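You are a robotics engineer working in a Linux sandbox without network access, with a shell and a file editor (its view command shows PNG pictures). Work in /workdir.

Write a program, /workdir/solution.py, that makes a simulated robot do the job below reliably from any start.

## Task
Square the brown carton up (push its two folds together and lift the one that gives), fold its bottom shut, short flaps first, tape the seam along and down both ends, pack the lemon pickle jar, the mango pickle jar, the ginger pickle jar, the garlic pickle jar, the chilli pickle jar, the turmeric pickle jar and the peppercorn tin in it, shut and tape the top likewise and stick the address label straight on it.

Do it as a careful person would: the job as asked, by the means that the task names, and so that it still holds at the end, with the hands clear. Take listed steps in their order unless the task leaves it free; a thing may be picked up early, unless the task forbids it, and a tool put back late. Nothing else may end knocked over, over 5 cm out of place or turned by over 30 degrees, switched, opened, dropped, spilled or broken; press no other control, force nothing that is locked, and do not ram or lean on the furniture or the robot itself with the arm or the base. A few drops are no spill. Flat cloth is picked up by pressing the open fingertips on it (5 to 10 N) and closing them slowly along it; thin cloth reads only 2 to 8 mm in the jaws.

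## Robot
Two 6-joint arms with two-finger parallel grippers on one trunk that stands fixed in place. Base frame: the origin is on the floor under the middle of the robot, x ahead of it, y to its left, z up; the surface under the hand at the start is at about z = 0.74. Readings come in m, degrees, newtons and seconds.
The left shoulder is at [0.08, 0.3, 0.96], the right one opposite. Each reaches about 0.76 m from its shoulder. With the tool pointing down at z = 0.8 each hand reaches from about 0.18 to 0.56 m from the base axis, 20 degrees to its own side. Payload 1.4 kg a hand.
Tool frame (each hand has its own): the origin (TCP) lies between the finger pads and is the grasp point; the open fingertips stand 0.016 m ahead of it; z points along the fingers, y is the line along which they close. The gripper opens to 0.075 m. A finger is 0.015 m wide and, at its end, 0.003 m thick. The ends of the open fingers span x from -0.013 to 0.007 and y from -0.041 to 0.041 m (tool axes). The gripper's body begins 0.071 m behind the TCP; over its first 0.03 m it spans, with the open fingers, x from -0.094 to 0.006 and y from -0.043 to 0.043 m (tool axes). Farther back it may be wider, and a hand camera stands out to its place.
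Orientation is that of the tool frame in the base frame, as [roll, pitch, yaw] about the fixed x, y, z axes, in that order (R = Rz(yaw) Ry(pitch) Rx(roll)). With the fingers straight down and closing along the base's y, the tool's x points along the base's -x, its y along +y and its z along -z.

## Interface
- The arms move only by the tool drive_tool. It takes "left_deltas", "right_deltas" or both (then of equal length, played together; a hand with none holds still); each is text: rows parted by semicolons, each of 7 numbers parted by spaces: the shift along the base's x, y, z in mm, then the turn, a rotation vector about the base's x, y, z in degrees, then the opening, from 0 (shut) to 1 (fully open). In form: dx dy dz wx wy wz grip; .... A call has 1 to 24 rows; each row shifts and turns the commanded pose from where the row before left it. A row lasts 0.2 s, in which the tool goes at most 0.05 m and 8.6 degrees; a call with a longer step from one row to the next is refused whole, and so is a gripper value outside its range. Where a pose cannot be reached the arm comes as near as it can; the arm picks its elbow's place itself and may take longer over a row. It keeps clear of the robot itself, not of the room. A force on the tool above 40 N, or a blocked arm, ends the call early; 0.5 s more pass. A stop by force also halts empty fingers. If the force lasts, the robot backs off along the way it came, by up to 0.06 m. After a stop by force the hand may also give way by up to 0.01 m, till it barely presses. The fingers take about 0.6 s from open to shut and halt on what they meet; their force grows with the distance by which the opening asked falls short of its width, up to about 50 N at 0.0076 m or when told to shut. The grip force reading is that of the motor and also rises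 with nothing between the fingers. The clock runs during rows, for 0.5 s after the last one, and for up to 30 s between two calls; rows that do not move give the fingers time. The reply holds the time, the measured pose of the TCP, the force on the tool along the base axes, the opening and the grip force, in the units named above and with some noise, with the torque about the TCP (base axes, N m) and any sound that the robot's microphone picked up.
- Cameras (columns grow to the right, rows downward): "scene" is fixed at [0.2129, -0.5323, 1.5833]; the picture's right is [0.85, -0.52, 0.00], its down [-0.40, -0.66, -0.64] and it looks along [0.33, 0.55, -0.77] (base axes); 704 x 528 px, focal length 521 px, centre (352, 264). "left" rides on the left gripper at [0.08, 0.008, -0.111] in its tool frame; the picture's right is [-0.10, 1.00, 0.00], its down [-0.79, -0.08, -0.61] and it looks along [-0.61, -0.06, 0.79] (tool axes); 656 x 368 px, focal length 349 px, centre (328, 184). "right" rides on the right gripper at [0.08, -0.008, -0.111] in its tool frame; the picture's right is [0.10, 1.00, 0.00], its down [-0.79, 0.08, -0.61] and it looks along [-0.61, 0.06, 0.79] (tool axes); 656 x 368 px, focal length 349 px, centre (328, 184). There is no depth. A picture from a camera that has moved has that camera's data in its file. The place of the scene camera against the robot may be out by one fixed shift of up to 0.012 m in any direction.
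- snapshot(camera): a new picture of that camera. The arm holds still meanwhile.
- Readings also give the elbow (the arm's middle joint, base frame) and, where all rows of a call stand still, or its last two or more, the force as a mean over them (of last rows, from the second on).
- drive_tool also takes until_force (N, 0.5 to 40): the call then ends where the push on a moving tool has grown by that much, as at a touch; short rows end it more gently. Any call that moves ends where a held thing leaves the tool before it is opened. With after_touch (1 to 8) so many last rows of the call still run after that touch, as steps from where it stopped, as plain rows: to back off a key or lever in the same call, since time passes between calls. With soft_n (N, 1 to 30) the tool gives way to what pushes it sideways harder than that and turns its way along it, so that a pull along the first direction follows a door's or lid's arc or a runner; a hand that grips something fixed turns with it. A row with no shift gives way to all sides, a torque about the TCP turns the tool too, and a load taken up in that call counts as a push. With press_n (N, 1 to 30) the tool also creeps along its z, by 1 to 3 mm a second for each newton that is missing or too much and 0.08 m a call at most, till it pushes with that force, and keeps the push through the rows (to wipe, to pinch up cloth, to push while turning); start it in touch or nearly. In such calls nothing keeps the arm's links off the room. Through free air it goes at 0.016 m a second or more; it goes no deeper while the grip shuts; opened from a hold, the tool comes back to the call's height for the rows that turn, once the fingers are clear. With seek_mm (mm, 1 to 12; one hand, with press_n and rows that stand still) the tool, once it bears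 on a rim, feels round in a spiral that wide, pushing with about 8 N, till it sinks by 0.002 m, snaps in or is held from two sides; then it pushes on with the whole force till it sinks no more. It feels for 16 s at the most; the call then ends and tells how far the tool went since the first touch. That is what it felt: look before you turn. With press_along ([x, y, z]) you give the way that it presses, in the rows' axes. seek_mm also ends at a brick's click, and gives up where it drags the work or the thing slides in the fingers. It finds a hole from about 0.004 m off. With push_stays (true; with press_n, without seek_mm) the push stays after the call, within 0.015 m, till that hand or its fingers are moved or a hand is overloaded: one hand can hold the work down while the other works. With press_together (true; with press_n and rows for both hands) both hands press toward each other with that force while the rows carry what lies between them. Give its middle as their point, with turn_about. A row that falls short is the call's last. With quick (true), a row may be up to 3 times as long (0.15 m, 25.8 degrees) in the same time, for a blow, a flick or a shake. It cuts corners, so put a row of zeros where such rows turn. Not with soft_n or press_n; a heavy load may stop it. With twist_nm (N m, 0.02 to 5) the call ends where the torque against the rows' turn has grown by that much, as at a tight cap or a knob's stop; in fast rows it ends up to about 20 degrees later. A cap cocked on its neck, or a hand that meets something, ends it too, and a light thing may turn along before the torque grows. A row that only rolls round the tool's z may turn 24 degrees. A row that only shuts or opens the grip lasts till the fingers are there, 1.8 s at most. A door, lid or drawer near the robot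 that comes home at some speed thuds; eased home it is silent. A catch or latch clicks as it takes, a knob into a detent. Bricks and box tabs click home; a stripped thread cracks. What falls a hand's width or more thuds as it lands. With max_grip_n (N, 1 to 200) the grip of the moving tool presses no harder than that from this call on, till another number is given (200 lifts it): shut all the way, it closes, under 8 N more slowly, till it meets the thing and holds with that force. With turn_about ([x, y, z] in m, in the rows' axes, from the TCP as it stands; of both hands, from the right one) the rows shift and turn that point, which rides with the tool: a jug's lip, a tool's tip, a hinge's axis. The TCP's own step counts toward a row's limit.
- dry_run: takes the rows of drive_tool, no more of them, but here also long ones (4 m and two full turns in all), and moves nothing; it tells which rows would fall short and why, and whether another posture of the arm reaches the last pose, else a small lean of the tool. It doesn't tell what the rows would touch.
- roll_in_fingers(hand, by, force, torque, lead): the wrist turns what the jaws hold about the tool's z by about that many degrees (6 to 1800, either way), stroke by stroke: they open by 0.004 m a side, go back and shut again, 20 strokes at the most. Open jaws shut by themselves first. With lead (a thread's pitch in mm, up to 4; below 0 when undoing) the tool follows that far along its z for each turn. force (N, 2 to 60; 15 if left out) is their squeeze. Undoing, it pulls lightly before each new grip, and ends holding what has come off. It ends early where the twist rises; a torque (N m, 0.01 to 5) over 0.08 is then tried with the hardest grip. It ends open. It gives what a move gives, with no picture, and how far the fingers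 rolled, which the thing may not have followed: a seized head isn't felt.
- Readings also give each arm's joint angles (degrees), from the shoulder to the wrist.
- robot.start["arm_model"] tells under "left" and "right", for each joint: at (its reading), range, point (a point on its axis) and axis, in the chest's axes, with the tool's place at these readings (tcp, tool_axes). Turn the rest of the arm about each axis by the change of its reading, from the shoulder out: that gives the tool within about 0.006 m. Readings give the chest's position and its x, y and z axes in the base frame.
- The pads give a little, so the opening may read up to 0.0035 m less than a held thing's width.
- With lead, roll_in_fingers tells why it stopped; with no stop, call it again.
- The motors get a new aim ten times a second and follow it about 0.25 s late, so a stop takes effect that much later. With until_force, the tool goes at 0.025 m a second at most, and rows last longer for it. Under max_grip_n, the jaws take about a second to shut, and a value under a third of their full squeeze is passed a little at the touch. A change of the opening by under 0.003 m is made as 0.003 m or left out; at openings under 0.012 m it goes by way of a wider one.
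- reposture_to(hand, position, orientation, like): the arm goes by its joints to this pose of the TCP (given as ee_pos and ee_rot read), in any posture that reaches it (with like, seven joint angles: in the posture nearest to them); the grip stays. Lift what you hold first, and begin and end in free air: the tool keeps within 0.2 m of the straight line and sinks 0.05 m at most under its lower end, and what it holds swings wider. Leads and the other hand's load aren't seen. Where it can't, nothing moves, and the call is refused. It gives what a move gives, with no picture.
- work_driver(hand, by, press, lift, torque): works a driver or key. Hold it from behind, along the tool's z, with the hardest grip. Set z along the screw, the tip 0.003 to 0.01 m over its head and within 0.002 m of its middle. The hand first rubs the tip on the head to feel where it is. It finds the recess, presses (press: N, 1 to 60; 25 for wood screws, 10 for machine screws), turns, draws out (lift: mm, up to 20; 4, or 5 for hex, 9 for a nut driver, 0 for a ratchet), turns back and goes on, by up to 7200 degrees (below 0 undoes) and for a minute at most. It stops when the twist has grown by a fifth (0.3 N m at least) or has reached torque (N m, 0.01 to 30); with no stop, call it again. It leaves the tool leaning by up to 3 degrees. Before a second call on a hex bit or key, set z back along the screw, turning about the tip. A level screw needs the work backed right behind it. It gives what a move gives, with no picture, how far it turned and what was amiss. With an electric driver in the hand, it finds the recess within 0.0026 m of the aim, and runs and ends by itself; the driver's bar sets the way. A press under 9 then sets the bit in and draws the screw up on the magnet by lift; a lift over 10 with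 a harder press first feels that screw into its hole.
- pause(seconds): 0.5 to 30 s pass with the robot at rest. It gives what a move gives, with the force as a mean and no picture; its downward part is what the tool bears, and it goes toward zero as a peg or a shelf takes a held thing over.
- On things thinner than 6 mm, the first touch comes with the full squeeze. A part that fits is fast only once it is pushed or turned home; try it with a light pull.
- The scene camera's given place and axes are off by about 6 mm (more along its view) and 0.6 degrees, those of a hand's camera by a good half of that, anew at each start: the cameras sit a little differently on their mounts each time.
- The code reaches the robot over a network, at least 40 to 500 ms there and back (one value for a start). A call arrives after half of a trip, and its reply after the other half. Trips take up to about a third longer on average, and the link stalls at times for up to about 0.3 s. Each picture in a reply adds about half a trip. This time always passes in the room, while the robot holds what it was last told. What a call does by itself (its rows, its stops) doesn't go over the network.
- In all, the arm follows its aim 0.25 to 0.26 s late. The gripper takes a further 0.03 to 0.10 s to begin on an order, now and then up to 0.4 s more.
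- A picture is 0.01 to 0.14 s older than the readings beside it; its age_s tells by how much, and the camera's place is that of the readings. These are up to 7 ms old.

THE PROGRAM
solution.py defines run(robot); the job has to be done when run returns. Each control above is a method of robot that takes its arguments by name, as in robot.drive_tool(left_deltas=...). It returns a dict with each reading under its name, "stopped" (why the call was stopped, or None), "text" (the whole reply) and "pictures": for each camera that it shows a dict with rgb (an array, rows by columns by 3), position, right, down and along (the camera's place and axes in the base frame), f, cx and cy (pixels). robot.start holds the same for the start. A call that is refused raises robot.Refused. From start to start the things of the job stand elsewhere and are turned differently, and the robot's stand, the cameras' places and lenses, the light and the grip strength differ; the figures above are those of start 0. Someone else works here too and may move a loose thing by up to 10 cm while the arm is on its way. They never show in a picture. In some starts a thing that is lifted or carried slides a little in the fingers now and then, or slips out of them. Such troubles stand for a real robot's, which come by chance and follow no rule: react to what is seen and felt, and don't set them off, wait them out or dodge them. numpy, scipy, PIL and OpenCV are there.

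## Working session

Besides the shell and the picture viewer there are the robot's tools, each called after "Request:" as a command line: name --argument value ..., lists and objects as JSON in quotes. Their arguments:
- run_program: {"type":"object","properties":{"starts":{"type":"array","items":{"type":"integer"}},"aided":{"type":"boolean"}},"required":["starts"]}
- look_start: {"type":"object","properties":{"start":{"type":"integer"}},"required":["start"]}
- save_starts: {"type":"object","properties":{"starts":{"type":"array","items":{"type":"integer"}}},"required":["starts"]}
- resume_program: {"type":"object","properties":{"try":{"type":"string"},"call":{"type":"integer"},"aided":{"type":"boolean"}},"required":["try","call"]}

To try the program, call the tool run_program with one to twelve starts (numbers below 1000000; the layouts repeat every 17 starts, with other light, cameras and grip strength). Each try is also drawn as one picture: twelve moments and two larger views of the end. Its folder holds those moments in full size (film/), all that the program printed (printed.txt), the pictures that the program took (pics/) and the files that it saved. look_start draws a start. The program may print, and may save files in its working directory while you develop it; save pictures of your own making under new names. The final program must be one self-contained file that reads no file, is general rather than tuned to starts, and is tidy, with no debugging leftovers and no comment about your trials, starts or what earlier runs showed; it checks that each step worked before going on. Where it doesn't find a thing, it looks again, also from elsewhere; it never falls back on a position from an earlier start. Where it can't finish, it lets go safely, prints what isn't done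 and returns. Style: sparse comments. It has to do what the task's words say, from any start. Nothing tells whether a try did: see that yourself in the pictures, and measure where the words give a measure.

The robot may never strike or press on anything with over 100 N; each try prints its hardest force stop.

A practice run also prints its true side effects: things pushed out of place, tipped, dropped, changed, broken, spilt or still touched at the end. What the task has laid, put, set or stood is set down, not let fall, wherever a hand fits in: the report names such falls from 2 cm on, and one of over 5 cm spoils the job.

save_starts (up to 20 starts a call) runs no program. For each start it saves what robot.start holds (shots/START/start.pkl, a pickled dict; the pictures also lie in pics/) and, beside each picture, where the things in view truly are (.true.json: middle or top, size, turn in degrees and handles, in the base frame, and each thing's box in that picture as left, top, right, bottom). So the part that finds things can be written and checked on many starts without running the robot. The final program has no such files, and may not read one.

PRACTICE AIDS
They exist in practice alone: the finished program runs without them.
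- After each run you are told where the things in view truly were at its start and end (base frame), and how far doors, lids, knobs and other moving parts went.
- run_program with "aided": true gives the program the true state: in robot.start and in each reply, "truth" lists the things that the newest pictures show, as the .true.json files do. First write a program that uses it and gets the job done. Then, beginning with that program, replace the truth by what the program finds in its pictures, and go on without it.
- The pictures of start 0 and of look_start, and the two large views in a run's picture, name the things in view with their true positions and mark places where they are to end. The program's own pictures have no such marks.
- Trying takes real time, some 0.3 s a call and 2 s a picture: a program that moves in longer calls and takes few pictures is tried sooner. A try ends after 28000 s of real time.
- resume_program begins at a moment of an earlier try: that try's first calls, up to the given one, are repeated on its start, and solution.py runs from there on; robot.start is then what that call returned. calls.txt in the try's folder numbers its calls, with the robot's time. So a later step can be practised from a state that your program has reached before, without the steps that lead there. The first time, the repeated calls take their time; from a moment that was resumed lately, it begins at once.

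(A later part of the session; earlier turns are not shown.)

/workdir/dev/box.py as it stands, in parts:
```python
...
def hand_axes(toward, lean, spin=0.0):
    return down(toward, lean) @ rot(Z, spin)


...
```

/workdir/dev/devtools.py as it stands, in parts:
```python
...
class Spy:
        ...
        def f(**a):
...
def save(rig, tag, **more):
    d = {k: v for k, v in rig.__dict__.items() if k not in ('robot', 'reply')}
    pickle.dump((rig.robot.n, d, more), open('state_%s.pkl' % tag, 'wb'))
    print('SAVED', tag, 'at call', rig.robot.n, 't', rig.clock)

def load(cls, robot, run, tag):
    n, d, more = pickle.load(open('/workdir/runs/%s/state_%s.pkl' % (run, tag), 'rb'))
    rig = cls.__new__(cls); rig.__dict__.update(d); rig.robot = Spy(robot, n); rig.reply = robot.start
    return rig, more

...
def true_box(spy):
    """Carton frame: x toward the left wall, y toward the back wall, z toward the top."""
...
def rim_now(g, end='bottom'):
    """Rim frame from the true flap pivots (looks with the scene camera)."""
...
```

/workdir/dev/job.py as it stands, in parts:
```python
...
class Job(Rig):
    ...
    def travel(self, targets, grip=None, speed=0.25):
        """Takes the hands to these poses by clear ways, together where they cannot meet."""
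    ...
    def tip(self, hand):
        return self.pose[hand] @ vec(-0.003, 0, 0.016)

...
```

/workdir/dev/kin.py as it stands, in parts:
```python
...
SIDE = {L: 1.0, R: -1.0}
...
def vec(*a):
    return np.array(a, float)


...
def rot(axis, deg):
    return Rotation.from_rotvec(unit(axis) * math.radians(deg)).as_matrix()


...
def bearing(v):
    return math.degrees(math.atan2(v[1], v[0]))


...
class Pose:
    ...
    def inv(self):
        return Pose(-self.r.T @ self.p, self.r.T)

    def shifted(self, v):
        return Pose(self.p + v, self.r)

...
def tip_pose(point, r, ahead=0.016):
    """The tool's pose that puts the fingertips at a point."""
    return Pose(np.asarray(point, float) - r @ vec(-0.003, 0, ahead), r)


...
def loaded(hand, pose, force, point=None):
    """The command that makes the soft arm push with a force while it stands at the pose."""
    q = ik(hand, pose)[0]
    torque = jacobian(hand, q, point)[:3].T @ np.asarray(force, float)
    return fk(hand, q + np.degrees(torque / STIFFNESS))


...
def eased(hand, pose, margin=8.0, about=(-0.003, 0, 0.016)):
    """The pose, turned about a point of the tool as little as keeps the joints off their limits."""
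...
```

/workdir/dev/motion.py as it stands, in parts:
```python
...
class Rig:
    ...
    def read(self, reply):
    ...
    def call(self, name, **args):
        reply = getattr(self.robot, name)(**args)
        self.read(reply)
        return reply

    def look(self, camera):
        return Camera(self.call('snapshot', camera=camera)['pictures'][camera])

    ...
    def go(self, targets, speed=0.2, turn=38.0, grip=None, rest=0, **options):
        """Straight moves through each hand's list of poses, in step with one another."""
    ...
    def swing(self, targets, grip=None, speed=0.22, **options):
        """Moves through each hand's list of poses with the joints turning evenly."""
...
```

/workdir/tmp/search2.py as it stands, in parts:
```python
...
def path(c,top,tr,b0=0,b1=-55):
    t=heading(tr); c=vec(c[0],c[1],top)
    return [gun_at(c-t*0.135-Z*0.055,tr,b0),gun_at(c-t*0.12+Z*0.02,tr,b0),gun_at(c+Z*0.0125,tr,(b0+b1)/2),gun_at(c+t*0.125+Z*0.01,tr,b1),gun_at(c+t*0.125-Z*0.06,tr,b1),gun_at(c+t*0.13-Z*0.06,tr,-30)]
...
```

```bash
cd /workdir; cat > solution.py <<'E'
import sys; sys.path.insert(0,'/workdir/dev')
from job import *
from devtools import *
def run(robot):
    g,m=load(Job,robot,'055_start6','taped'); box=m['box']; goal=Pose((0.445,-0.06,box.p[2]),rot(Z,146))
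    W={L:((16,58,160),(30,70,370),(8,6,0)),R:((-6,62,118),(-6,50,-77),(10,20,0))}
    def pinch(b,t,z,off=0,F=0):
        out={}
        for h in (L,R):
            s=-SIDE[h]; u=vec(*W[h][0])*(1-t)+vec(*W[h][1])*t+vec(*W[h][2])*4*t*(1-t)
            r=hand_axes(bearing(b.r[:,0])-s*90+u[0],u[1],u[2])
            out[h]=loaded(h,eased(h,tip_pose(b@vec(0,s*(0.08+off),0)*vec(1,1,0)+z*Z,r)),b.r@Y*-s*F).shifted(bias[h])
        return out
    def along(steps): return {h:[p[h] for p in steps] for h in (L,R)}
    bias={L:0*Z,R:0*Z}
    def tips(tag,b):
        g.look('scene'); f=true_box(g.robot); up=b.r.T@f.r[:,2]
        print('#%d'%g.robot.n,tag,'c',np.round(f.p,3),'turn %.0f side %.0f'%(math.degrees(math.atan2(up[0],-up[2])),math.degrees(math.asin(up[1]))),*[np.round(f.inv()@g.tip(h)*1000) for h in (L,R)],'z %.3f %.3f'%(g.tip(L)[2],g.tip(R)[2]),'F %.0f %.0f'%tuple(g.force[h]@b.r[:,1] for h in (L,R)))
    z0=0.848;F=13
    g.travel(pinch(box,0,z0,0.025),grip={L:0,R:0}); g.go(pinch(box,0,z0,0.012),speed=0.08,rest=1); tips('near',box)
    bias={h:g.aim[h].p-g.pose[h].p for h in (L,R)}
    g.go(pinch(box,0,z0,0.004,F),speed=0.05,rest=1); tips('pinch',box)
    g.go(pinch(box,0,0.89,0.004,F),speed=0.08); tips('lift',box)
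    g.go(pinch(box,0,0.93,0.004,F),speed=0.08); tips('lift',box)
    g.go(pinch(goal,0,0.93,0.004,F),speed=0.08); tips('turn',goal)
    for t in np.linspace(0,1,7)[1:]:
        g.go(along([pinch(goal,u,0.93,0.004,F) for u in (t-0.08,t)]),turn=40); tips('t%.2f'%t,goal)
    g.go(pinch(goal,1,0.85,0.004,F),speed=0.06,rest=1); tips('low',goal)
    g.go(pinch(goal,1,0.81,0.004,F),speed=0.04,rest=1); tips('down',goal)
    g.go(pinch(goal,1,0.82,0.03),speed=0.05); tips('free',goal); save(g,'upright')
E
```

```text
(no output)
```

Request:
resume_program --try "055_start6" --call 269 --aided true

```text
start 6: the program ran to its end; ended at 443 s after 29 calls; force stops 0; side effects: pc mango on the floor; pc mango was dropped, not set down; picture: runs/057_start6/film.png
truly, at the start (base frame, m): brown carton middle [0.435, 0.03, 0.742], turned -90.0 degrees; lemon pickle jar middle [0.26, 0.24, 0.775], turned -124.0 degrees; brown carton inside top [0.393, 0.03, 0.823], turned -90.0 degrees; mango pickle jar middle [0.376, 0.186, 0.775], turned -51.0 degrees; ginger pickle jar middle [0.609, 0.344, 0.775], turned -44.0 degrees; garlic pickle jar middle [0.402, 0.403, 0.775], turned 85.0 degrees; chilli pickle jar middle [0.565, 0.22, 0.775], turned 149.0 degrees; turmeric pickle jar middle [0.604, 0.131, 0.775], turned -24.0 degrees; peppercorn tin middle [0.643, 0.263, 0.766], turned 78.0 degrees; address label middle [0.65, -0.31, 0.815], turned -90.0 degrees; brown carton back bottom flap middle [0.346, -0.13, 0.751], turned to 0.0 degrees (shut 90.0, open 0.0); brown carton front bottom flap middle [0.346, 0.03, 0.742], turned to 0.0 degrees (shut 90.0, open 0.0); brown carton left bottom flap middle [0.35, 0.06, 0.748], turned to 0.0 degrees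 (shut 90.0, open 0.0); brown carton right bottom flap middle [0.35, -0.16, 0.745], turned to -0.0 degrees (shut 90.0, open 0.0); brown carton back wall middle [0.435, -0.13, 0.751], turned to 178.0 degrees (shut 90.0, open 0.0); brown carton left wall middle [0.435, 0.06, 0.748], turned to 2.0 degrees (shut 90.0, open 0.0)
truly, at the end (base frame, m): brown carton middle [0.369, -0.118, 0.854], turned -101.0 degrees; lemon pickle jar middle [0.26, 0.24, 0.775], turned -124.0 degrees; ginger pickle jar middle [0.609, 0.344, 0.775], turned -44.0 degrees; garlic pickle jar middle [0.402, 0.403, 0.775], turned 85.0 degrees; turmeric pickle jar middle [0.604, 0.131, 0.775], turned -24.0 degrees; peppercorn tin middle [0.643, 0.263, 0.766], turned 78.0 degrees; address label middle [0.65, -0.31, 0.815], turned -90.0 degrees; brown carton back wall middle [0.479, 0.003, 0.853], turned to 90.0 degrees (shut 90.0, open 0.0); brown carton front top flap middle [0.435, -0.178, 0.854], turned to 0.8 degrees (shut 90.0, open 0.0); brown carton back bottom flap middle [0.416, 0.005, 0.853], turned to 90.6 degrees (shut 90.0, open 0.0); brown carton back top flap middle [0.544, -0.057, 0.853], turned to 0.5 degrees (shut 90.0, open 0.0); brown carton front bottom flap middle [0.361, -0.056, 0.854], turned to 90.6 degrees (shut 90.0, open 0.0); brown carton left bottom flap middle [0.395, -0.031, 0.782], turned to 96.3 degrees (shut 90.0, open 0.0); brown carton left wall middle [0.424, -0.058, 0.742], turned to 90.0 degrees (shut 90.0, open 0.0); brown carton left top flap middle [0.487, -0.115, 0.743], turned to 1.1 degrees (shut 90.0, open 0.0); brown carton right wall middle [0.424, -0.058, 0.965], turned to 90.0 degrees (shut 90.0, open 0.0)
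truly, parts that move: brown carton back bottom flap turns from 90 (shut) to 0 (open) degrees: 0 at the start, 0 to 90.9 on the way, 90.6 at the end; brown carton front bottom flap turns from 90 (shut) to 0 (open) degrees: 0 at the start, 0 to 90.7 on the way, 90.6 at the end; brown carton left bottom flap turns from 90 (shut) to 0 (open) degrees: 0 at the start, 0 to 99.5 on the way, 96.3 at the end; brown carton right bottom flap turns from 90 (shut) to 0 (open) degrees: -0 at the start, -0 to 99.3 on the way, 98 at the end; brown carton back wall turns from 90 (shut) to 0 (open) degrees: 178 at the start, 90 to 178 on the way, 90 at the end; brown carton left wall turns from 90 (shut) to 0 (open) degrees: 2 at the start, 2 to 90 on the way, 90 at the end; brown carton left top flap turns from 90 (shut) to 0 (open) degrees: 1 at the start, 1 to 1.2 on the way, 1.1 at the end; brown carton back top flap turns from 90 (shut) to 0 (open) degrees: 1.1 at the start, 0.5 to 1.1 on the way, 0.5 at the end
#272 near c [ 0.429 -0.064  0.869] turn 0 side -0 [ 2. 95. 16.] [ -1. -91.  19.] z 0.853 0.850 F 2 1
#274 pinch c [ 0.426 -0.07   0.869] turn 0 side -0 [ 0. 88. 21.] [  2. -84.  29.] z 0.848 0.840 F -9 13
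#276 lift c [ 0.419 -0.069  0.889] turn -4 side -2 [ 1. 90. 20.] [ -3. -83.  14.] z 0.874 0.871 F -15 10
#278 lift c [ 0.414 -0.066  0.925] turn -19 side -2 [ 2. 89. 19.] [ -3. -84.  14.] z 0.915 0.905 F -12 10
#280 turn c [ 0.423 -0.054  0.927] turn -49 side 10 [ 2. 89. 16.] [  1. -83.  17.] z 0.918 0.914 F -15 15
#282 t0.17 c [ 0.432 -0.066  0.86 ] turn -90 side 1 [-53.  90.  11.] [-57. -80.   2.] z 0.905 0.924 F -14 14
#284 t0.33 c [ 0.433 -0.069  0.864] turn -90 side -2 [-48.  89.  12.] [-54. -78.   5.] z 0.898 0.930 F -11 11
#286 t0.50 c [ 0.432 -0.07   0.868] turn -90 side -3 [-53.  86.  14.] [-55. -78.   8.] z 0.901 0.940 F -13 10
#288 t0.67 c [ 0.43  -0.067  0.87 ] turn -90 side -0 [-54.  82.  12.] [-58. -79.   9.] z 0.902 0.946 F -8 9
#290 t0.83 c [ 0.429 -0.052  0.859] turn -94 side 11 [-55.  81.  12.] [-66. -76.  18.] z 0.913 0.928 F -12 6
#292 t1.00 c [ 0.427 -0.046  0.864] turn -90 side 14 [-52.  82.  14.] [-64. -73.  17.] z 0.927 0.917 F -10 12
#294 low c [ 0.432 -0.051  0.862] turn -90 side 15 [-9. 81. 14.] [  1. -74.  14.] z 0.881 0.852 F -10 7
#296 down c [ 0.428 -0.055  0.861] turn -90 side 15 [30. 80. 13.] [ 43. -74.  13.] z 0.841 0.809 F -10 8
#298 free c [ 0.424 -0.058  0.852] turn -90 side 8 [ 33. 112.   1.] [ 35. -94.  31.] z 0.819 0.817 F 1 -3
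SAVED upright at call 298 t 442.9
```

```bash
cd /workdir; python - <<'E'
s=open('solution.py').read()
i=s.index("    for t in np.linspace")
s=s[:i]+'''    for k in range(4):
        g.call('pause',seconds=0.5); tips('wait',goal)
    for t in np.linspace(0,0.16,5)[1:]:
        g.go(pinch(goal,t,0.93,0.004,F),turn=40); tips('t%.2f'%t,goal)
'''
open('solution.py','w').write(s)
E
```

```text
(no output)
```

Request:
resume_program --try "055_start6" --call 269 --aided true

```text
start 6: the program ran to its end; ended at 433 s after 27 calls; force stops 0; side effects: pc mango on the floor; pc carton is still touched; pc carton back is still touched; pc mango was dropped, not set down; picture: runs/058_start6/film.png
truly, at the start (base frame, m): brown carton middle [0.435, 0.03, 0.742], turned -90.0 degrees; lemon pickle jar middle [0.26, 0.24, 0.775], turned -124.0 degrees; brown carton inside top [0.393, 0.03, 0.823], turned -90.0 degrees; mango pickle jar middle [0.376, 0.186, 0.775], turned -51.0 degrees; ginger pickle jar middle [0.609, 0.344, 0.775], turned -44.0 degrees; garlic pickle jar middle [0.402, 0.403, 0.775], turned 85.0 degrees; chilli pickle jar middle [0.565, 0.22, 0.775], turned 149.0 degrees; turmeric pickle jar middle [0.604, 0.131, 0.775], turned -24.0 degrees; peppercorn tin middle [0.643, 0.263, 0.766], turned 78.0 degrees; address label middle [0.65, -0.31, 0.815], turned -90.0 degrees; brown carton back bottom flap middle [0.346, -0.13, 0.751], turned to 0.0 degrees (shut 90.0, open 0.0); brown carton front bottom flap middle [0.346, 0.03, 0.742], turned to 0.0 degrees (shut 90.0, open 0.0); brown carton left bottom flap middle [0.35, 0.06, 0.748], turned to 0.0 degrees (shut 90.0, open 0.0); brown carton right bottom flap middle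 [0.35, -0.16, 0.745], turned to -0.0 degrees (shut 90.0, open 0.0); brown carton back wall middle [0.435, -0.13, 0.751], turned to 178.0 degrees (shut 90.0, open 0.0); brown carton left wall middle [0.435, 0.06, 0.748], turned to 2.0 degrees (shut 90.0, open 0.0)
truly, at the end (base frame, m): brown carton middle [0.392, -0.136, 0.909], turned 138.0 degrees; lemon pickle jar middle [0.26, 0.24, 0.775], turned -124.0 degrees; mango pickle jar middle [0.23, 0.473, 0.025], turned -90.0 degrees; garlic pickle jar middle [0.402, 0.403, 0.775], turned 85.0 degrees; turmeric pickle jar middle [0.604, 0.131, 0.775], turned -24.0 degrees; peppercorn tin middle [0.643, 0.263, 0.766], turned 78.0 degrees; address label middle [0.65, -0.31, 0.815], turned -90.0 degrees; brown carton back wall middle [0.478, -0.006, 0.858], turned to 90.0 degrees (shut 90.0, open 0.0); brown carton back top flap middle [0.523, -0.006, 0.934], turned to 0.7 degrees (shut 90.0, open 0.0); brown carton front top flap middle [0.438, -0.135, 0.986], turned to 0.7 degrees (shut 90.0, open 0.0); brown carton front bottom flap middle [0.389, -0.104, 0.856], turned to 90.6 degrees (shut 90.0, open 0.0); brown carton back bottom flap middle [0.432, -0.039, 0.83], turned to 90.7 degrees (shut 90.0, open 0.0); brown carton right wall middle [0.359, -0.003, 0.929], turned to 90.0 degrees (shut 90.0, open 0.0); brown carton left bottom flap middle [0.463, -0.115, 0.821], turned to 96.3 degrees (shut 90.0, open 0.0); brown carton right top flap middle [0.402, -0.003, 1.002], turned to 0.0 degrees (shut 90.0, open 0.0); brown carton left wall middle [0.511, -0.139, 0.838], turned to 90.0 degrees (shut 90.0, open 0.0)
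truly, parts that move: brown carton back bottom flap turns from 90 (shut) to 0 (open) degrees: 0 at the start, 0 to 90.9 on the way, 90.7 at the end; brown carton front bottom flap turns from 90 (shut) to 0 (open) degrees: 0 at the start, 0 to 90.7 on the way, 90.6 at the end; brown carton left bottom flap turns from 90 (shut) to 0 (open) degrees: 0 at the start, 0 to 99.5 on the way, 96.3 at the end; brown carton right bottom flap turns from 90 (shut) to 0 (open) degrees: -0 at the start, -0 to 99.3 on the way, 96.4 at the end; brown carton back wall turns from 90 (shut) to 0 (open) degrees: 178 at the start, 90 to 178 on the way, 90 at the end; brown carton left wall turns from 90 (shut) to 0 (open) degrees: 2 at the start, 2 to 90 on the way, 90 at the end; brown carton left top flap turns from 90 (shut) to 0 (open) degrees: 1 at the start, 1 to 1 on the way, 1 at the end; brown carton back top flap turns from 90 (shut) to 0 (open) degrees: 1.1 at the start, 0.7 to 1.1 on the way, 0.7 at the end
#272 near c [ 0.429 -0.064  0.869] turn 0 side -0 [ 2. 95. 16.] [ -1. -91.  19.] z 0.853 0.850 F 2 1
#274 pinch c [ 0.426 -0.069  0.869] turn -0 side -0 [-1. 89. 21.] [  2. -84.  26.] z 0.848 0.843 F -11 13
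#276 lift c [ 0.416 -0.067  0.889] turn -9 side -2 [-0. 89. 20.] [ -4. -83.  15.] z 0.874 0.871 F -16 11
#278 lift c [ 0.409 -0.058  0.91 ] turn -75 side 7 [-3. 90. 15.] [ -4. -84.  15.] z 0.914 0.905 F -12 10
#280 turn c [ 0.426 -0.056  0.905] turn -129 side 10 [-7. 89. 14.] [ -0. -82.  12.] z 0.916 0.916 F -14 13
#282 wait c [ 0.426 -0.056  0.905] turn -129 side 10 [-7. 89. 14.] [ -0. -82.  12.] z 0.916 0.917 F -13 12
#284 wait c [ 0.426 -0.056  0.905] turn -129 side 10 [-7. 89. 14.] [ -0. -82.  12.] z 0.916 0.917 F -13 12
#286 wait c [ 0.426 -0.056  0.905] turn -129 side 10 [-8. 89. 14.] [ -0. -82.  12.] z 0.916 0.917 F -13 12
#288 wait c [ 0.427 -0.056  0.905] turn -129 side 10 [-7. 89. 14.] [ -0. -82.  12.] z 0.916 0.916 F -13 13
#290 t0.04 c [ 0.427 -0.057  0.898] turn -134 side 9 [-7. 89. 15.] [ -3. -82.  17.] z 0.913 0.914 F -13 13
#292 t0.08 c [ 0.43  -0.061  0.89 ] turn -139 side 2 [-7. 90. 18.] [-12. -81.  21.] z 0.901 0.919 F -11 14
#294 t0.12 c [ 0.431 -0.067  0.882] turn -145 side -9 [-13.  90.  32.] [-14. -80.  22.] z 0.896 0.924 F -14 12
#296 t0.16 c [ 0.435 -0.071  0.883] turn -154 side -17 [-12.  89.  33.] [-14. -79.  21.] z 0.888 0.933 F -15 14
```

```bash
cd /workdir; grep -l -i "left the\|slip\|slid" runs/*/printed.txt | head; grep -h -i "left the\|slip\|slid" runs/*/printed.txt | cut -c1-220 | head; sed -n 1,12p runs/058_start6/calls.txt | cut -c1-150; tail -30 runs/057_start6/calls.txt | cut -c1-110 | head -16
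```

```text
runs/029_start6/printed.txt
  [97 drive_tool] stopped in row 3 (left hand): the held thing left the tool; the commanded pose is now the measured one 
1 0.9 s reposture_to
2 1.9 s reposture_to
3 3.5 s drive_tool
4 5.4 s drive_tool
5 8.4 s drive_tool
6 12.0 s drive_tool
7 13.3 s drive_tool
8 14.5 s drive_tool
9 15.5 s drive_tool
10 18.1 s drive_tool
11 20.7 s drive_tool
12 22.8 s drive_tool
269 404.4 s snapshot
270 410.2 s drive_tool
271 411.4 s drive_tool
272 411.7 s snapshot
273 414.1 s drive_tool
274 414.3 s snapshot
275 415.9 s drive_tool
276 416.2 s snapshot
277 417.7 s drive_tool
278 418.0 s snapshot
279 419.3 s drive_tool
280 419.6 s snapshot
281 421.8 s drive_tool
282 422.1 s snapshot
283 424.3 s drive_tool
284 424.6 s snapshot
```

View /workdir/runs/057_start6/film.png

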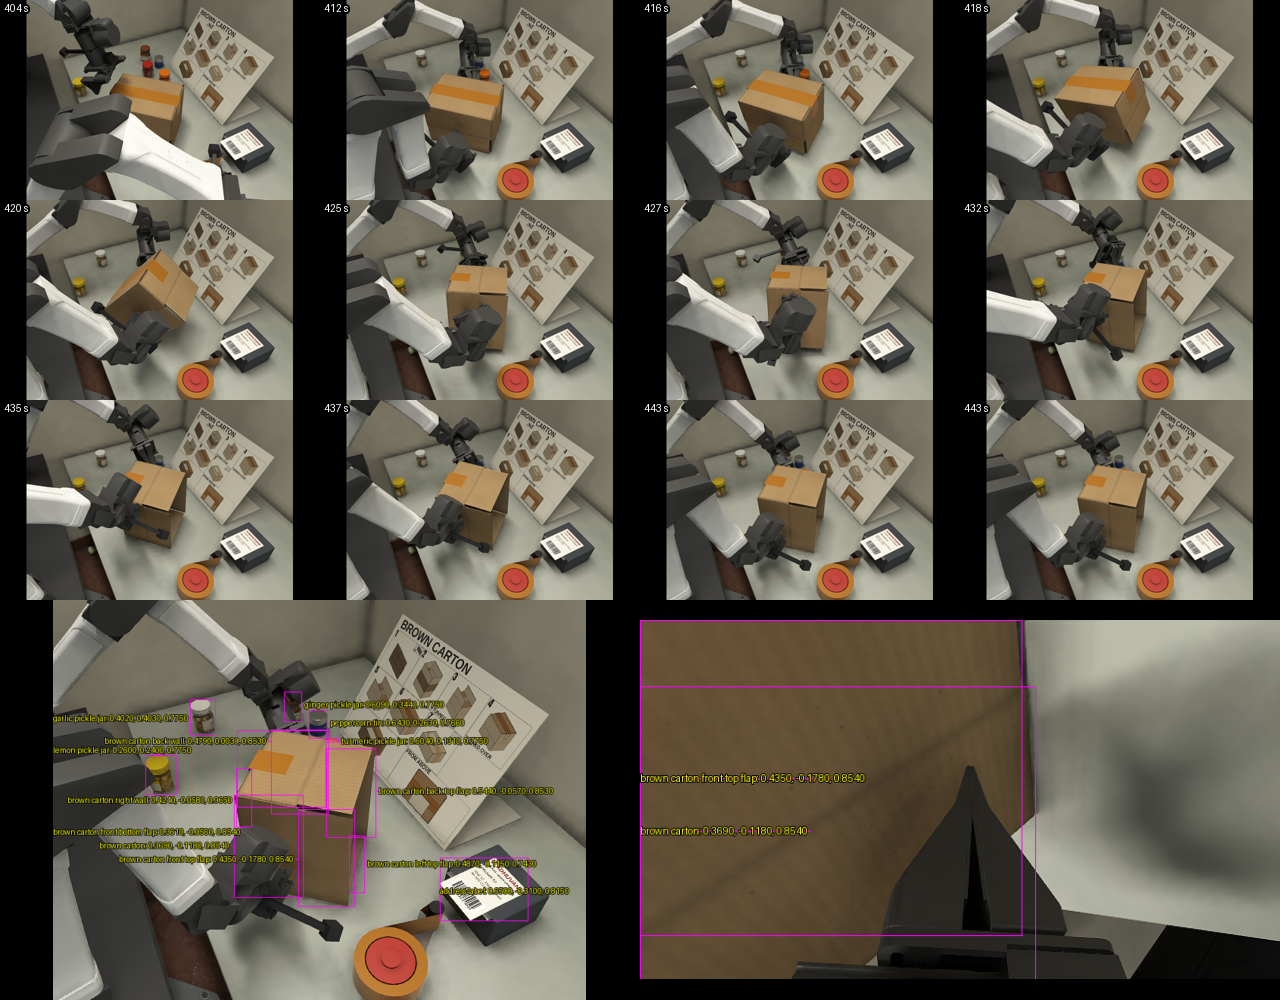

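```bash
cd /workdir; cat >> dev/job.py <<'E'

    def carry(self, path, force=8.0, report=None):
        """Pinches the long walls between two fingertips at the path's first pose and takes that spot through the others."""
        bias = {L: np.zeros(3), R: np.zeros(3)}

        def spot(h, at, off):
            return at @ vec(0, -SIDE[h] * (HALF_W + off), 0)

        def hands(at, off, push=0.0):
            poses = {}
            for h, (toward, spin) in {L: (115, 180), R: (-78, 0)}.items():
                pose = eased(h, tip_pose(spot(h, at, off), hand_axes(bearing(at.r[:, 0]) + toward, 58, spin)), 12)
                poses[h] = loaded(h, pose, SIDE[h] * push * at.r[:, 1]).shifted(bias[h])
            return poses

        def trim(at, off, gain):
            for h in bias:
                miss = at.r.T @ (spot(h, at, off) - self.tip(h))
                bias[h] = np.clip(bias[h] + at.r @ (gain * miss), -0.025, 0.025)

        self.travel(hands(path[0], 0.03), grip={L: 0, R: 0})
        trim(path[0], 0.03, vec(0.5, 0.5, 0.8))
        self.go(hands(path[0], 0.004), speed=0.08)
        self.go(hands(path[0], 0.004, force), speed=0.08)
        for at in path[1:]:
            self.go(hands(at, 0.004, force), speed=0.09, turn=20)
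            trim(at, 0.004, vec(0.5, 0, 0.6))
            if report:
                report(at)
        last = Pose((self.tip(L) + self.tip(R)) / 2, path[-1].r)
        bias = {L: np.zeros(3), R: np.zeros(3)}
        self.go(hands(last, 0.03), speed=0.08)
        return last
E
cat > solution.py <<'E'
import sys; sys.path.insert(0,'/workdir/dev')
from job import *
from devtools import *
def run(robot):
    g,m=load(Job,robot,'055_start6','taped'); box=m['box']; goal=Pose((0.455,-0.06,0),rot(Z,146))
    def tips(b):
        g.look('scene'); f=true_box(g.robot); up=b.r.T@f.r[:,2]
        print('#%d'%g.robot.n,'c',np.round(f.p,3),'turn %.0f'%math.degrees(math.atan2(up[0],-up[2])),'y',np.round(b.r.T@f.r[:,1],2),*[np.round(f.inv()@g.tip(h)*1000) for h in (L,R)],'z %.3f %.3f'%(g.tip(L)[2],g.tip(R)[2]),'F %.0f %.0f'%tuple(g.force[h]@b.r[:,1] for h in (L,R)))
    def at(f,x,z): return Pose(f@vec(x,0,0)*vec(1,1,0)+z*Z,f.r)
    last=g.carry([at(box,0.06,0.868),at(box.toward(goal,0.3),0.055,0.90),at(box.toward(goal,0.7),0.03,0.94),at(goal,0,0.97),at(goal,-0.02,0.935),at(goal,-0.03,0.91)],report=tips); tips(goal)
    g.blocks={}
    last=g.carry([at(last,0.048,0.848),at(goal,0.03,0.875),at(goal,0.035,0.90),at(goal,0.015,0.865),at(goal,0,0.834)],report=tips); tips(goal)
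    save(g,'upright')
E
```

```text
(no output)
```

Request:
resume_program --try "055_start6" --call 269 --aided true

```text
start 6: the program ran to its end; ended at 438 s after 29 calls; force stops 0; side effects: pc mango on the floor; pc mango was dropped, not set down; picture: runs/059_start6/film.png
truly, at the start (base frame, m): brown carton middle [0.435, 0.03, 0.742], turned -90.0 degrees; lemon pickle jar middle [0.26, 0.24, 0.775], turned -124.0 degrees; brown carton inside top [0.393, 0.03, 0.823], turned -90.0 degrees; mango pickle jar middle [0.376, 0.186, 0.775], turned -51.0 degrees; ginger pickle jar middle [0.609, 0.344, 0.775], turned -44.0 degrees; garlic pickle jar middle [0.402, 0.403, 0.775], turned 85.0 degrees; chilli pickle jar middle [0.565, 0.22, 0.775], turned 149.0 degrees; turmeric pickle jar middle [0.604, 0.131, 0.775], turned -24.0 degrees; peppercorn tin middle [0.643, 0.263, 0.766], turned 78.0 degrees; address label middle [0.65, -0.31, 0.815], turned -90.0 degrees; brown carton back bottom flap middle [0.346, -0.13, 0.751], turned to 0.0 degrees (shut 90.0, open 0.0); brown carton front bottom flap middle [0.346, 0.03, 0.742], turned to 0.0 degrees (shut 90.0, open 0.0); brown carton left bottom flap middle [0.35, 0.06, 0.748], turned to 0.0 degrees (shut 90.0, open 0.0); brown carton right bottom flap middle [0.35, -0.16, 0.745], turned to -0.0 degrees (shut 90.0, open 0.0); brown carton back wall middle [0.435, -0.13, 0.751], turned to 178.0 degrees (shut 90.0, open 0.0); brown carton left wall middle [0.435, 0.06, 0.748], turned to 2.0 degrees (shut 90.0, open 0.0)
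truly, at the end (base frame, m): brown carton middle [0.383, -0.126, 0.869], turned -35.0 degrees; lemon pickle jar middle [0.26, 0.24, 0.775], turned -124.0 degrees; brown carton inside top [0.43, -0.059, 0.911], turned -35.0 degrees; mango pickle jar middle [0.23, 0.473, 0.025], turned -90.0 degrees; garlic pickle jar middle [0.402, 0.403, 0.775], turned 85.0 degrees; turmeric pickle jar middle [0.604, 0.131, 0.775], turned -24.0 degrees; peppercorn tin middle [0.643, 0.263, 0.766], turned 78.0 degrees; address label middle [0.65, -0.31, 0.815], turned -90.0 degrees; brown carton back wall middle [0.477, 0.008, 0.869], turned to 90.0 degrees (shut 90.0, open 0.0); brown carton front top flap middle [0.383, -0.126, 0.78], turned to 0.0 degrees (shut 90.0, open 0.0); brown carton back top flap middle [0.476, 0.008, 0.78], turned to 1.0 degrees (shut 90.0, open 0.0); brown carton back bottom flap middle [0.453, -0.025, 0.917], turned to 90.7 degrees (shut 90.0, open 0.0); brown carton front bottom flap middle [0.406, -0.093, 0.917], turned to 90.6 degrees (shut 90.0, open 0.0); brown carton right bottom flap middle [0.488, -0.1, 0.907], turned to 99.1 degrees (shut 90.0, open 0.0); brown carton right wall middle [0.522, -0.123, 0.869], turned to 90.0 degrees (shut 90.0, open 0.0); brown carton left bottom flap middle [0.371, -0.018, 0.908], turned to 98.0 degrees (shut 90.0, open 0.0)
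truly, parts that move: brown carton back bottom flap turns from 90 (shut) to 0 (open) degrees: 0 at the start, 0 to 90.9 on the way, 90.7 at the end; brown carton front bottom flap turns from 90 (shut) to 0 (open) degrees: 0 at the start, 0 to 90.7 on the way, 90.6 at the end; brown carton left bottom flap turns from 90 (shut) to 0 (open) degrees: 0 at the start, 0 to 99.5 on the way, 98 at the end; brown carton right bottom flap turns from 90 (shut) to 0 (open) degrees: -0 at the start, -0 to 99.3 on the way, 99.1 at the end; brown carton back wall turns from 90 (shut) to 0 (open) degrees: 178 at the start, 90 to 178 on the way, 90 at the end; brown carton left wall turns from 90 (shut) to 0 (open) degrees: 2 at the start, 2 to 90 on the way, 90 at the end; brown carton left top flap turns from 90 (shut) to 0 (open) degrees: 1 at the start, 1 to 1 on the way, 1 at the end; brown carton back top flap turns from 90 (shut) to 0 (open) degrees: 1.1 at the start, 0.4 to 1.1 on the way, 1 at the end
#275 c [ 0.422 -0.069  0.869] turn -0 y [-0.02 -1.   -0.01] [ 48.  94. -22.] [ 53. -76. -17.] z 0.890 0.887 F -10 4
#277 c [ 0.425 -0.072  0.869] turn -0 y [-0.08 -1.    0.01] [ 28.  75. -67.] [ 13. -48. -93.] z 0.937 0.961 F -1 3
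#279 c [ 0.424 -0.072  0.869] turn -0 y [-0.13 -0.99  0.  ] [  -6.   83. -118.] [ -20.  -40. -106.] z 0.987 0.975 F -1 1
#281 c [ 0.425 -0.072  0.869] turn -0 y [-0.13 -0.99  0.01] [-25.  82. -70.] [-44. -34. -76.] z 0.939 0.944 F 4 0
#283 c [ 0.424 -0.073  0.869] turn -0 y [-0.13 -0.99  0.  ] [-39.  83. -58.] [-56. -23. -61.] z 0.928 0.930 F 2 -0
#285 c [ 0.424 -0.072  0.869] turn -1 y [-0.13 -0.99 -0.  ] [-32. 134. -49.] [-58. -75. -58.] z 0.918 0.928 F 0 -1
#290 c [ 0.429 -0.06   0.87 ] turn -0 y [-0.04 -1.    0.01] [ 9. 93. -4.] [ 15. -78.   8.] z 0.875 0.861 F -7 7
#292 c [ 0.43  -0.059  0.869] turn -0 y [-0.04 -1.   -0.  ] [ 16.  93. -31.] [ 15. -78. -24.] z 0.900 0.893 F -8 7
#294 c [ 0.431 -0.058  0.869] turn -0 y [-0.02 -1.    0.  ] [ 0. 92. -4.] [ -5. -78.   1.] z 0.873 0.868 F -4 9
#296 c [ 0.431 -0.058  0.869] turn 0 y [-0.01 -1.    0.  ] [-18.  92.  29.] [-21. -78.  33.] z 0.840 0.836 F -1 9
#298 c [ 0.43  -0.059  0.869] turn -0 y [-0.02 -1.    0.  ] [-17. 115.  25.] [-23. -99.  35.] z 0.844 0.834 F 4 -1
SAVED upright at call 298 t 437.6
```

```bash
cd /workdir; cat > solution.py <<'E'
import sys; sys.path.insert(0,'/workdir/dev')
from job import *
from devtools import *
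def run(robot):
    g,m=load(Job,robot,'055_start6','taped'); box=m['box']
    def hands(o,z,off,F=0):
        return {h:loaded(h,eased(h,tip_pose(box@vec(0,-SIDE[h]*(0.08+off),0)*vec(1,1,0)+z*Z,hand_axes(bearing(box.r[:,0])+o[h][0],*o[h][1:])),10),SIDE[h]*F*box.r[:,1]).shifted(bias[h]) for h in (L,R)}
    for o,gr in (({L:(115,58,180),R:(-78,58,0)},0),({L:(106,58,160),R:(-96,62,118)},0),({L:(110,58,180),R:(-90,58,0)},0.15)):
        bias={L:0.008*Z,R:0.008*Z}; g.travel(hands(o,0.845,0.025),grip={L:gr,R:gr})
        for F in (6,10,14,19):
            g.go(hands(o,0.845,0.004),speed=0.08); g.go(hands(o,0.845,0.004,F),speed=0.1,rest=2); z0=[g.tip(h)[2] for h in (L,R)]
            g.go(hands(o,0.875,0.004,F),speed=0.05,rest=2); g.look('scene'); f=true_box(g.robot)
            print(o[L],gr,F,'box up %.0f'%((f.p[2]-0.869)*1000),'tips up',[round((g.tip(h)[2]-z)*1000) for h,z in zip((L,R),z0)],'y',[round(1000*(f.inv()@g.tip(h))[1]) for h in (L,R)],[np.round(box.r.T@g.force[h]) for h in (L,R)])
            g.go(hands(o,0.842,0.004,F),speed=0.06); g.go(hands(o,0.845,0.015),speed=0.1); box=rim_now(g)
E
```

```text
(no output)
```

Request:
resume_program --try "055_start6" --call 269 --aided true

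```text
start 6: the program ran to its end; ended at 525 s after 87 calls; force stops 0; side effects: pc mango on the floor; pc carton is still touched; pc mango was dropped, not set down; picture: runs/060_start6/film.png
truly, at the start (base frame, m): brown carton middle [0.435, 0.03, 0.742], turned -90.0 degrees; lemon pickle jar middle [0.26, 0.24, 0.775], turned -124.0 degrees; brown carton inside top [0.393, 0.03, 0.823], turned -90.0 degrees; mango pickle jar middle [0.376, 0.186, 0.775], turned -51.0 degrees; ginger pickle jar middle [0.609, 0.344, 0.775], turned -44.0 degrees; garlic pickle jar middle [0.402, 0.403, 0.775], turned 85.0 degrees; chilli pickle jar middle [0.565, 0.22, 0.775], turned 149.0 degrees; turmeric pickle jar middle [0.604, 0.131, 0.775], turned -24.0 degrees; peppercorn tin middle [0.643, 0.263, 0.766], turned 78.0 degrees; address label middle [0.65, -0.31, 0.815], turned -90.0 degrees; brown carton back bottom flap middle [0.346, -0.13, 0.751], turned to 0.0 degrees (shut 90.0, open 0.0); brown carton front bottom flap middle [0.346, 0.03, 0.742], turned to 0.0 degrees (shut 90.0, open 0.0); brown carton left bottom flap middle [0.35, 0.06, 0.748], turned to 0.0 degrees (shut 90.0, open 0.0); brown carton right bottom flap middle [0.35, -0.16, 0.745], turned to -0.0 degrees (shut 90.0, open 0.0); brown carton back wall middle [0.435, -0.13, 0.751], turned to 178.0 degrees (shut 90.0, open 0.0); brown carton left wall middle [0.435, 0.06, 0.748], turned to 2.0 degrees (shut 90.0, open 0.0)
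truly, at the end (base frame, m): brown carton middle [0.265, -0.179, 0.869], turned -74.0 degrees; lemon pickle jar middle [0.26, 0.24, 0.775], turned -124.0 degrees; brown carton inside top [0.344, -0.157, 0.911], turned -74.0 degrees; ginger pickle jar middle [0.609, 0.344, 0.775], turned -44.0 degrees; garlic pickle jar middle [0.402, 0.403, 0.775], turned 85.0 degrees; chilli pickle jar middle [0.565, 0.22, 0.775], turned 149.0 degrees; turmeric pickle jar middle [0.604, 0.131, 0.775], turned -24.0 degrees; peppercorn tin middle [0.643, 0.263, 0.766], turned 78.0 degrees; address label middle [0.65, -0.31, 0.815], turned -90.0 degrees; brown carton back wall middle [0.423, -0.134, 0.869], turned to 90.0 degrees (shut 90.0, open 0.0); brown carton front bottom flap middle [0.305, -0.168, 0.917], turned to 90.4 degrees (shut 90.0, open 0.0); brown carton back top flap middle [0.423, -0.134, 0.78], turned to 0.4 degrees (shut 90.0, open 0.0); brown carton front top flap middle [0.265, -0.179, 0.78], turned to -0.3 degrees (shut 90.0, open 0.0); brown carton back bottom flap middle [0.384, -0.145, 0.917], turned to 90.2 degrees (shut 90.0, open 0.0); brown carton left bottom flap middle [0.325, -0.088, 0.908], turned to 97.2 degrees (shut 90.0, open 0.0); brown carton right bottom flap middle [0.364, -0.226, 0.907], turned to 98.7 degrees (shut 90.0, open 0.0)
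truly, parts that move: brown carton back bottom flap turns from 90 (shut) to 0 (open) degrees: 0 at the start, 0 to 90.9 on the way, 90.2 at the end; brown carton front bottom flap turns from 90 (shut) to 0 (open) degrees: 0 at the start, 0 to 90.7 on the way, 90.4 at the end; brown carton left bottom flap turns from 90 (shut) to 0 (open) degrees: 0 at the start, 0 to 99.5 on the way, 97.2 at the end; brown carton right bottom flap turns from 90 (shut) to 0 (open) degrees: -0 at the start, -0 to 99.3 on the way, 98.7 at the end; brown carton back wall turns from 90 (shut) to 0 (open) degrees: 178 at the start, 90 to 178 on the way, 90 at the end; brown carton left wall turns from 90 (shut) to 0 (open) degrees: 2 at the start, 2 to 90 on the way, 90 at the end; brown carton left top flap turns from 90 (shut) to 0 (open) degrees: 1 at the start, 1 to 1 on the way, 1 at the end; brown carton front top flap turns from 90 (shut) to 0 (open) degrees: 0.7 at the start, -1.4 to 1.2 on the way, -0.3 at the end
(115, 58, 180) 0 6 box up 0 tips up [21, 24] y [93, -78] [array([ 2., -4., -2.]), array([-0.,  5., -3.])]
(115, 58, 180) 0 10 box up -0 tips up [26, 26] y [92, -78] [array([ 0., -8., -2.]), array([ 0.,  8., -4.])]
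(115, 58, 180) 0 14 box up -0 tips up [24, 24] y [90, -78] [array([  1., -10.,  -2.]), array([ 0., 11., -4.])]
(115, 58, 180) 0 19 box up 19 tips up [13, 22] y [89, -78] [array([ -1., -13.,  -3.]), array([ 1., 14., -5.])]
(106, 58, 160) 0 6 box up 16 tips up [12, 22] y [91, -85] [array([-1., -6., -3.]), array([-1.,  5., -4.])]
(106, 58, 160) 0 10 box up 17 tips up [16, 20] y [90, -85] [array([-2., -9., -2.]), array([-2.,  6., -3.])]
(106, 58, 160) 0 14 box up 16 tips up [13, 20] y [88, -84] [array([ -2., -11.,  -2.]), array([-1.,  9., -4.])]
(106, 58, 160) 0 19 box up 14 tips up [12, 16] y [86, -83] [array([ -1., -13.,  -2.]), array([ 2., 10., -4.])]
  [329 drive_tool]  {'right hand out of reach, approached as far as the arm can': "row 2 (row 2: the arm would meet the robot's body; short by 0.007 m and 1.0 degrees)"}
(110, 58, 180) 0.15 6 box up 4 tips up [8, 21] y [96, -82] [array([-2., -6., -3.]), array([ 0.,  3., -2.])]
(110, 58, 180) 0.15 10 box up 10 tips up [15, 25] y [94, -81] [array([ -2., -10.,  -2.]), array([ 1.,  6., -3.])]
(110, 58, 180) 0.15 14 box up 8 tips up [10, 22] y [92, -81] [array([ 1., -9., -3.]), array([ 1.,  9., -2.])]
  [348 drive_tool]  {'right hand out of reach, approached as far as the arm can': "row 4 (row 4: the arm would meet the robot's body; short by 0.003 m and 1.0 degrees)"}
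(110, 58, 180) 0.15 19 box up 9 tips up [8, 22] y [90, -81] [array([ -1., -15.,  -3.]), array([ 1., 11., -2.])]
  [355 drive_tool]  {'right hand out of reach, approached as far as the arm can': "row 5 (row 5: the arm would meet the robot's body; short by 0.012 m and 2.0 degrees)"}
```

```bash
cd /workdir; cat > solution.py <<'E'
import sys; sys.path.insert(0,'/workdir/dev')
from job import *
from devtools import *
def run(robot):
    g,m=load(Job,robot,'055_start6','taped'); box=m['box']; goal=Pose((0.45,-0.055,box.p[2]),rot(Z,146))
    def hands(b,o,z,off,F=0):
        return {h:loaded(h,eased(h,tip_pose(b@vec(0,-SIDE[h]*(0.08+off),0)*vec(1,1,0)+z*Z,hand_axes(bearing(b.r[:,0])+o[h][0],*o[h][1:])),8),SIDE[h]*F*b.r[:,1]).shifted(bias[h]) for h in (L,R)}
    tests=[((106,58,160),(-96,62,118))]+[((110,62,a),(-84,62,b)) for a,b in zip(range(170,400,25),range(115,-110,-25))]+[((120,50,200),(-90,45,60)),((120,72,270),(-90,75,90))]
    for a,b in tests:
        o={L:a,R:b}; bias={L:0.008*Z,R:0.008*Z}
        try:
            g.swing(hands(box,o,0.85,0.025),grip={L:0,R:0})
            g.go(hands(box,o,0.85,0.004),speed=0.08); g.go(hands(box,o,0.85,0.004,8),speed=0.1); g.look('scene'); f=true_box(g.robot); p0={h:f.inv()@g.tip(h) for h in (L,R)}
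            g.go(hands(box.toward(goal,0.6),o,0.876,0.004,8),speed=0.05); g.look('scene'); f=true_box(g.robot)
            print(a,b,'up %.0f'%((f.p[2]-0.869)*1000),*['| %s slip %.0f y%.0f n%s'%(h[0],1000*(p0[h]-f.inv()@g.tip(h))[2],1000*(f.inv()@g.tip(h))[1],np.round(g.pose[h].r.T@box.r[:,1]*SIDE[h],2)) for h in (L,R)])
            g.go(hands(box.toward(goal,0.6),o,0.846,0.004,8),speed=0.06); box=rim_now(g); g.go(hands(box,o,0.85,0.025),speed=0.1)
        except Trouble as e: print(a,b,str(e)[:60])
E
```

```text
(no output)
```

Request:
resume_program --try "055_start6" --call 269 --aided true

```text
start 6: the program ran to its end; ended at 471 s after 45 calls; force stops 2, the hardest at 48 N; side effects: pc mango on the floor; pc mango was dropped, not set down; picture: runs/061_start6/film.png
truly, at the start (base frame, m): brown carton middle [0.435, 0.03, 0.742], turned -90.0 degrees; lemon pickle jar middle [0.26, 0.24, 0.775], turned -124.0 degrees; brown carton inside top [0.393, 0.03, 0.823], turned -90.0 degrees; mango pickle jar middle [0.376, 0.186, 0.775], turned -51.0 degrees; ginger pickle jar middle [0.609, 0.344, 0.775], turned -44.0 degrees; garlic pickle jar middle [0.402, 0.403, 0.775], turned 85.0 degrees; chilli pickle jar middle [0.565, 0.22, 0.775], turned 149.0 degrees; turmeric pickle jar middle [0.604, 0.131, 0.775], turned -24.0 degrees; peppercorn tin middle [0.643, 0.263, 0.766], turned 78.0 degrees; address label middle [0.65, -0.31, 0.815], turned -90.0 degrees; brown carton back bottom flap middle [0.346, -0.13, 0.751], turned to 0.0 degrees (shut 90.0, open 0.0); brown carton front bottom flap middle [0.346, 0.03, 0.742], turned to 0.0 degrees (shut 90.0, open 0.0); brown carton left bottom flap middle [0.35, 0.06,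 0.748], turned to 0.0 degrees (shut 90.0, open 0.0); brown carton right bottom flap middle [0.35, -0.16, 0.745], turned to -0.0 degrees (shut 90.0, open 0.0); brown carton back wall middle [0.435, -0.13, 0.751], turned to 178.0 degrees (shut 90.0, open 0.0); brown carton left wall middle [0.435, 0.06, 0.748], turned to 2.0 degrees (shut 90.0, open 0.0)
truly, at the end (base frame, m): brown carton middle [0.678, -0.405, 0.869], turned -9.0 degrees; lemon pickle jar middle [0.26, 0.24, 0.775], turned -124.0 degrees; brown carton inside top [0.691, -0.325, 0.911], turned -9.0 degrees; mango pickle jar middle [0.23, 0.473, 0.025], turned -90.0 degrees; ginger pickle jar middle [0.609, 0.344, 0.775], turned -44.0 degrees; garlic pickle jar middle [0.402, 0.403, 0.775], turned 85.0 degrees; chilli pickle jar middle [0.566, 0.22, 0.775], turned 150.0 degrees; turmeric pickle jar middle [0.604, 0.131, 0.775], turned -24.0 degrees; peppercorn tin middle [0.643, 0.263, 0.766], turned 78.0 degrees; brown carton back wall middle [0.697, -0.243, 0.869], turned to 87.7 degrees (shut 90.0, open 0.0); brown carton back top flap middle [0.697, -0.243, 0.78], turned to -0.2 degrees (shut 90.0, open 0.0); brown carton back bottom flap middle [0.691, -0.283, 0.917], turned to 90.3 degrees (shut 90.0, open 0.0); brown carton left wall middle [0.577, -0.307, 0.869], turned to 92.3 degrees (shut 90.0, open 0.0); brown carton left bottom flap middle [0.617, -0.312, 0.908], turned to 97.5 degrees (shut 90.0, open 0.0); brown carton left top flap middle [0.586, -0.308, 0.785], turned to 13.5 degrees (shut 90.0, open 0.0); brown carton front bottom flap middle [0.685, -0.365, 0.917], turned to 90.5 degrees (shut 90.0, open 0.0)
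truly, parts that move: brown carton back bottom flap turns from 90 (shut) to 0 (open) degrees: 0 at the start, 0 to 90.9 on the way, 90.3 at the end; brown carton front bottom flap turns from 90 (shut) to 0 (open) degrees: 0 at the start, 0 to 90.7 on the way, 90.5 at the end; brown carton left bottom flap turns from 90 (shut) to 0 (open) degrees: 0 at the start, 0 to 102.1 on the way, 97.5 at the end; brown carton right bottom flap turns from 90 (shut) to 0 (open) degrees: -0 at the start, -0 to 99.3 on the way, 99.2 at the end; brown carton back wall turns from 90 (shut) to 0 (open) degrees: 178 at the start, 87.7 to 178 on the way, 87.7 at the end; brown carton left wall turns from 90 (shut) to 0 (open) degrees: 2 at the start, 2 to 92.4 on the way, 92.3 at the end; brown carton left top flap turns from 90 (shut) to 0 (open) degrees: 1 at the start, -10.5 to 25.4 on the way, 13.5 at the end; brown carton front top flap turns from 90 (shut) to 0 (open) degrees: -0.1 at the start, -2.4 to -0.1 on the way, -1.1 at the end
 'row 2 (row 2: the arm is stretched; short by 0.007 m and 1.0 degrees)', 'the right forearm leant on something, up to 24 N': ''}
(110, 62, 320) (-84, 62, -35) the left hand cannot reach Pose([ 0.5911 -0.0679  0.8681], z
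  [294 drive_tool]  {'left hand out of reach, approached as far as the arm can': 'row 2 (row 2: joint 3 at its end (1 is at the shoulder); short by 0.02 m and 7.0 degrees)', 'the right forearm leant on something, up to 22 N': ''}
(110, 62, 345) (-84, 62, -60) left hand out of reach, approached as far as the arm can
  [295 drive_tool]  {'left hand out of reach, approached as far as the arm can': 'row 1 (row 1: the arm is stretched; short by 0.007 m and 6.0 degrees)', 'the right forearm leant on something, up to 20 N': ''}
  [296 drive_tool]  {'the right forearm leant on something, up to 19 N': ''}
  [297 drive_tool]  {'the right forearm leant on something, up to 16 N': ''}
  [298 drive_tool] stopped in row 2 (right hand): the force on the tool passed its limit at 48 N (the readings are from after the stop); the commanded pose is now the me {'the right forearm leant on something, up to 15 N': ''}
(110, 62, 370) (-84, 62, -85) up -45 | l slip -85 y-58 n[-0.1  -0.61 -0.79] | r slip 244 y-59 n[ 0.96 -0.19  0.18]
  [304 drive_tool]  {'right hand out of reach, approached as far as the arm can': 'row 11 (row 11: the arm would meet the other arm; short by 0.007 m and 2.0 degrees)'}
  [305 drive_tool]  {'left hand out of reach, approached as far as the arm can': 'row 1 (row 1: the arm would meet the other arm; short by 0.005 m and 7.0 degrees)', 'right hand out of reach, approached as far as the arm can': 'row 1 (row 1: the arm would meet the other
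  [309 drive_tool]  {'left hand out of reach, approached as far as the arm can': 'row 14 (row 14: joint 6 at its end (1 is at the shoulder); short by 0.007 m and 9.0 degrees)'}
(120, 50, 200) (-90, 45, 60) up -46 | l slip 10 y-36 n[-0.35 -0.05 -0.94] | r slip -2 y-66 n[ 0.93 -0.33  0.16]
  [313 drive_tool]  {'right hand out of reach, approached as far as the arm can': 'row 16 (row 16: the arm would meet the other arm; short by 0.006 m and 1.0 degrees)'}
  [314 drive_tool]  {'left hand out of reach, approached as far as the arm can': 'row 1 (row 1: the arm would meet the other arm; short by 0.002 m and 4.0 degrees)', 'right hand out of reach, approached as far as the arm can': 'row 1 (row 1: the arm would meet the other
(120, 72, 270) (-90, 75, 90) right hand out of reach, approached as far as the arm can
```

```bash
cd /workdir; cut -c1-200 runs/061_start6/printed.txt | head -14
```

```text
(106, 58, 160) (-96, 62, 118) up -33 | l slip -0 y-27 n[0.33 0.45 0.83] | r slip -23 y-35 n[0.21 0.39 0.9 ]
(106, 58, 160) (-96, 62, 118) the left hand cannot reach Pose([ 0.505  -0.0287  0.8656], z
  [278 drive_tool] stopped in row 14 (right hand): the force on the tool passed its limit at 43 N (the readings are from after the stop); the commanded pose is now the m 
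(110, 62, 170) (-84, 62, 115) the right hand cannot reach Pose([ 0.5321 -0.0419  0.8272], 
  [279 drive_tool] stopped in row 8 (left hand): the arm was blocked (hand on something outside); the commanded pose is now the measured one {'left hand out of reach, approached as far as the arm can'
(110, 62, 195) (-84, 62, 90) the right hand cannot reach Pose([ 0.5116 -0.1069  0.8163], 
  [280 drive_tool] stopped in row 6 (left hand): the arm was blocked (hand on something outside); the commanded pose is now the measured one {'left hand out of reach, approached as far as the arm can'
(110, 62, 220) (-84, 62, 65) the right hand cannot reach Pose([ 0.4932 -0.147   0.827 ], 
  [281 drive_tool] stopped in row 5 (left hand): the arm was blocked (hand on something outside); the commanded pose is now the measured one {'the right forearm leant on something, up to 14 N': ''}
  [282 drive_tool] stopped in row 5 (left hand): the arm was blocked (hand on something outside); the commanded pose is now the measured one {'the right forearm leant on something, up to 8 N': ''}
  [283 drive_tool] stopped in row 4 (left hand): the arm was blocked (hand on something outside); the commanded pose is now the measured one {'left hand out of reach, approached as far as the arm can'
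(110, 62, 245) (-84, 62, 40) the left hand cannot reach Pose([0.6207 0.0401 0.8019], z[ 0
  [285 drive_tool]  {'left hand out of reach, approached as far as the arm can': 'row 2 (row 2: the arm would meet the other arm; short by 0.011 m and 4.0 degrees)', 'right hand out of reach, approach
(110, 62, 270) (-84, 62, 15) right hand out of reach, approached as far as the arm can
```

```bash
cd /workdir; sed -i 's/            g.swing(hands(box,o,0.85,0.025),grip={L:0,R:0})/            (g.go if g.robot.n>270 else g.travel)(hands(box,o,0.85,0.025),grip={L:0,R:0})/; s/except Trouble as e: print(a,b,str(e)\[:60\])/except Trouble as e: print(a,b,str(e)[:60]); return/; s/+\[((120,50,200).*$//' solution.py; sed -n 8,20p solution.py | cut -c1-200
```

```text
    tests=[((106,58,160),(-96,62,118))]+[((110,62,a),(-84,62,b)) for a,b in zip(range(170,400,25),range(115,-110,-25))]
    for a,b in tests:
        o={L:a,R:b}; bias={L:0.008*Z,R:0.008*Z}
        try:
            (g.go if g.robot.n>270 else g.travel)(hands(box,o,0.85,0.025),grip={L:0,R:0})
            g.go(hands(box,o,0.85,0.004),speed=0.08); g.go(hands(box,o,0.85,0.004,8),speed=0.1); g.look('scene'); f=true_box(g.robot); p0={h:f.inv()@g.tip(h) for h in (L,R)}
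            g.go(hands(box.toward(goal,0.6),o,0.876,0.004,8),speed=0.05); g.look('scene'); f=true_box(g.robot)
            print(a,b,'up %.0f'%((f.p[2]-0.869)*1000),*['| %s slip %.0f y%.0f n%s'%(h[0],1000*(p0[h]-f.inv()@g.tip(h))[2],1000*(f.inv()@g.tip(h))[1],np.round(g.pose[h].r.T@box.r[:,1]*SIDE[h],2)) for h
            g.go(hands(box.toward(goal,0.6),o,0.846,0.004,8),speed=0.06); box=rim_now(g); g.go(hands(box,o,0.85,0.025),speed=0.1)
        except Trouble as e: print(a,b,str(e)[:60]); return
```

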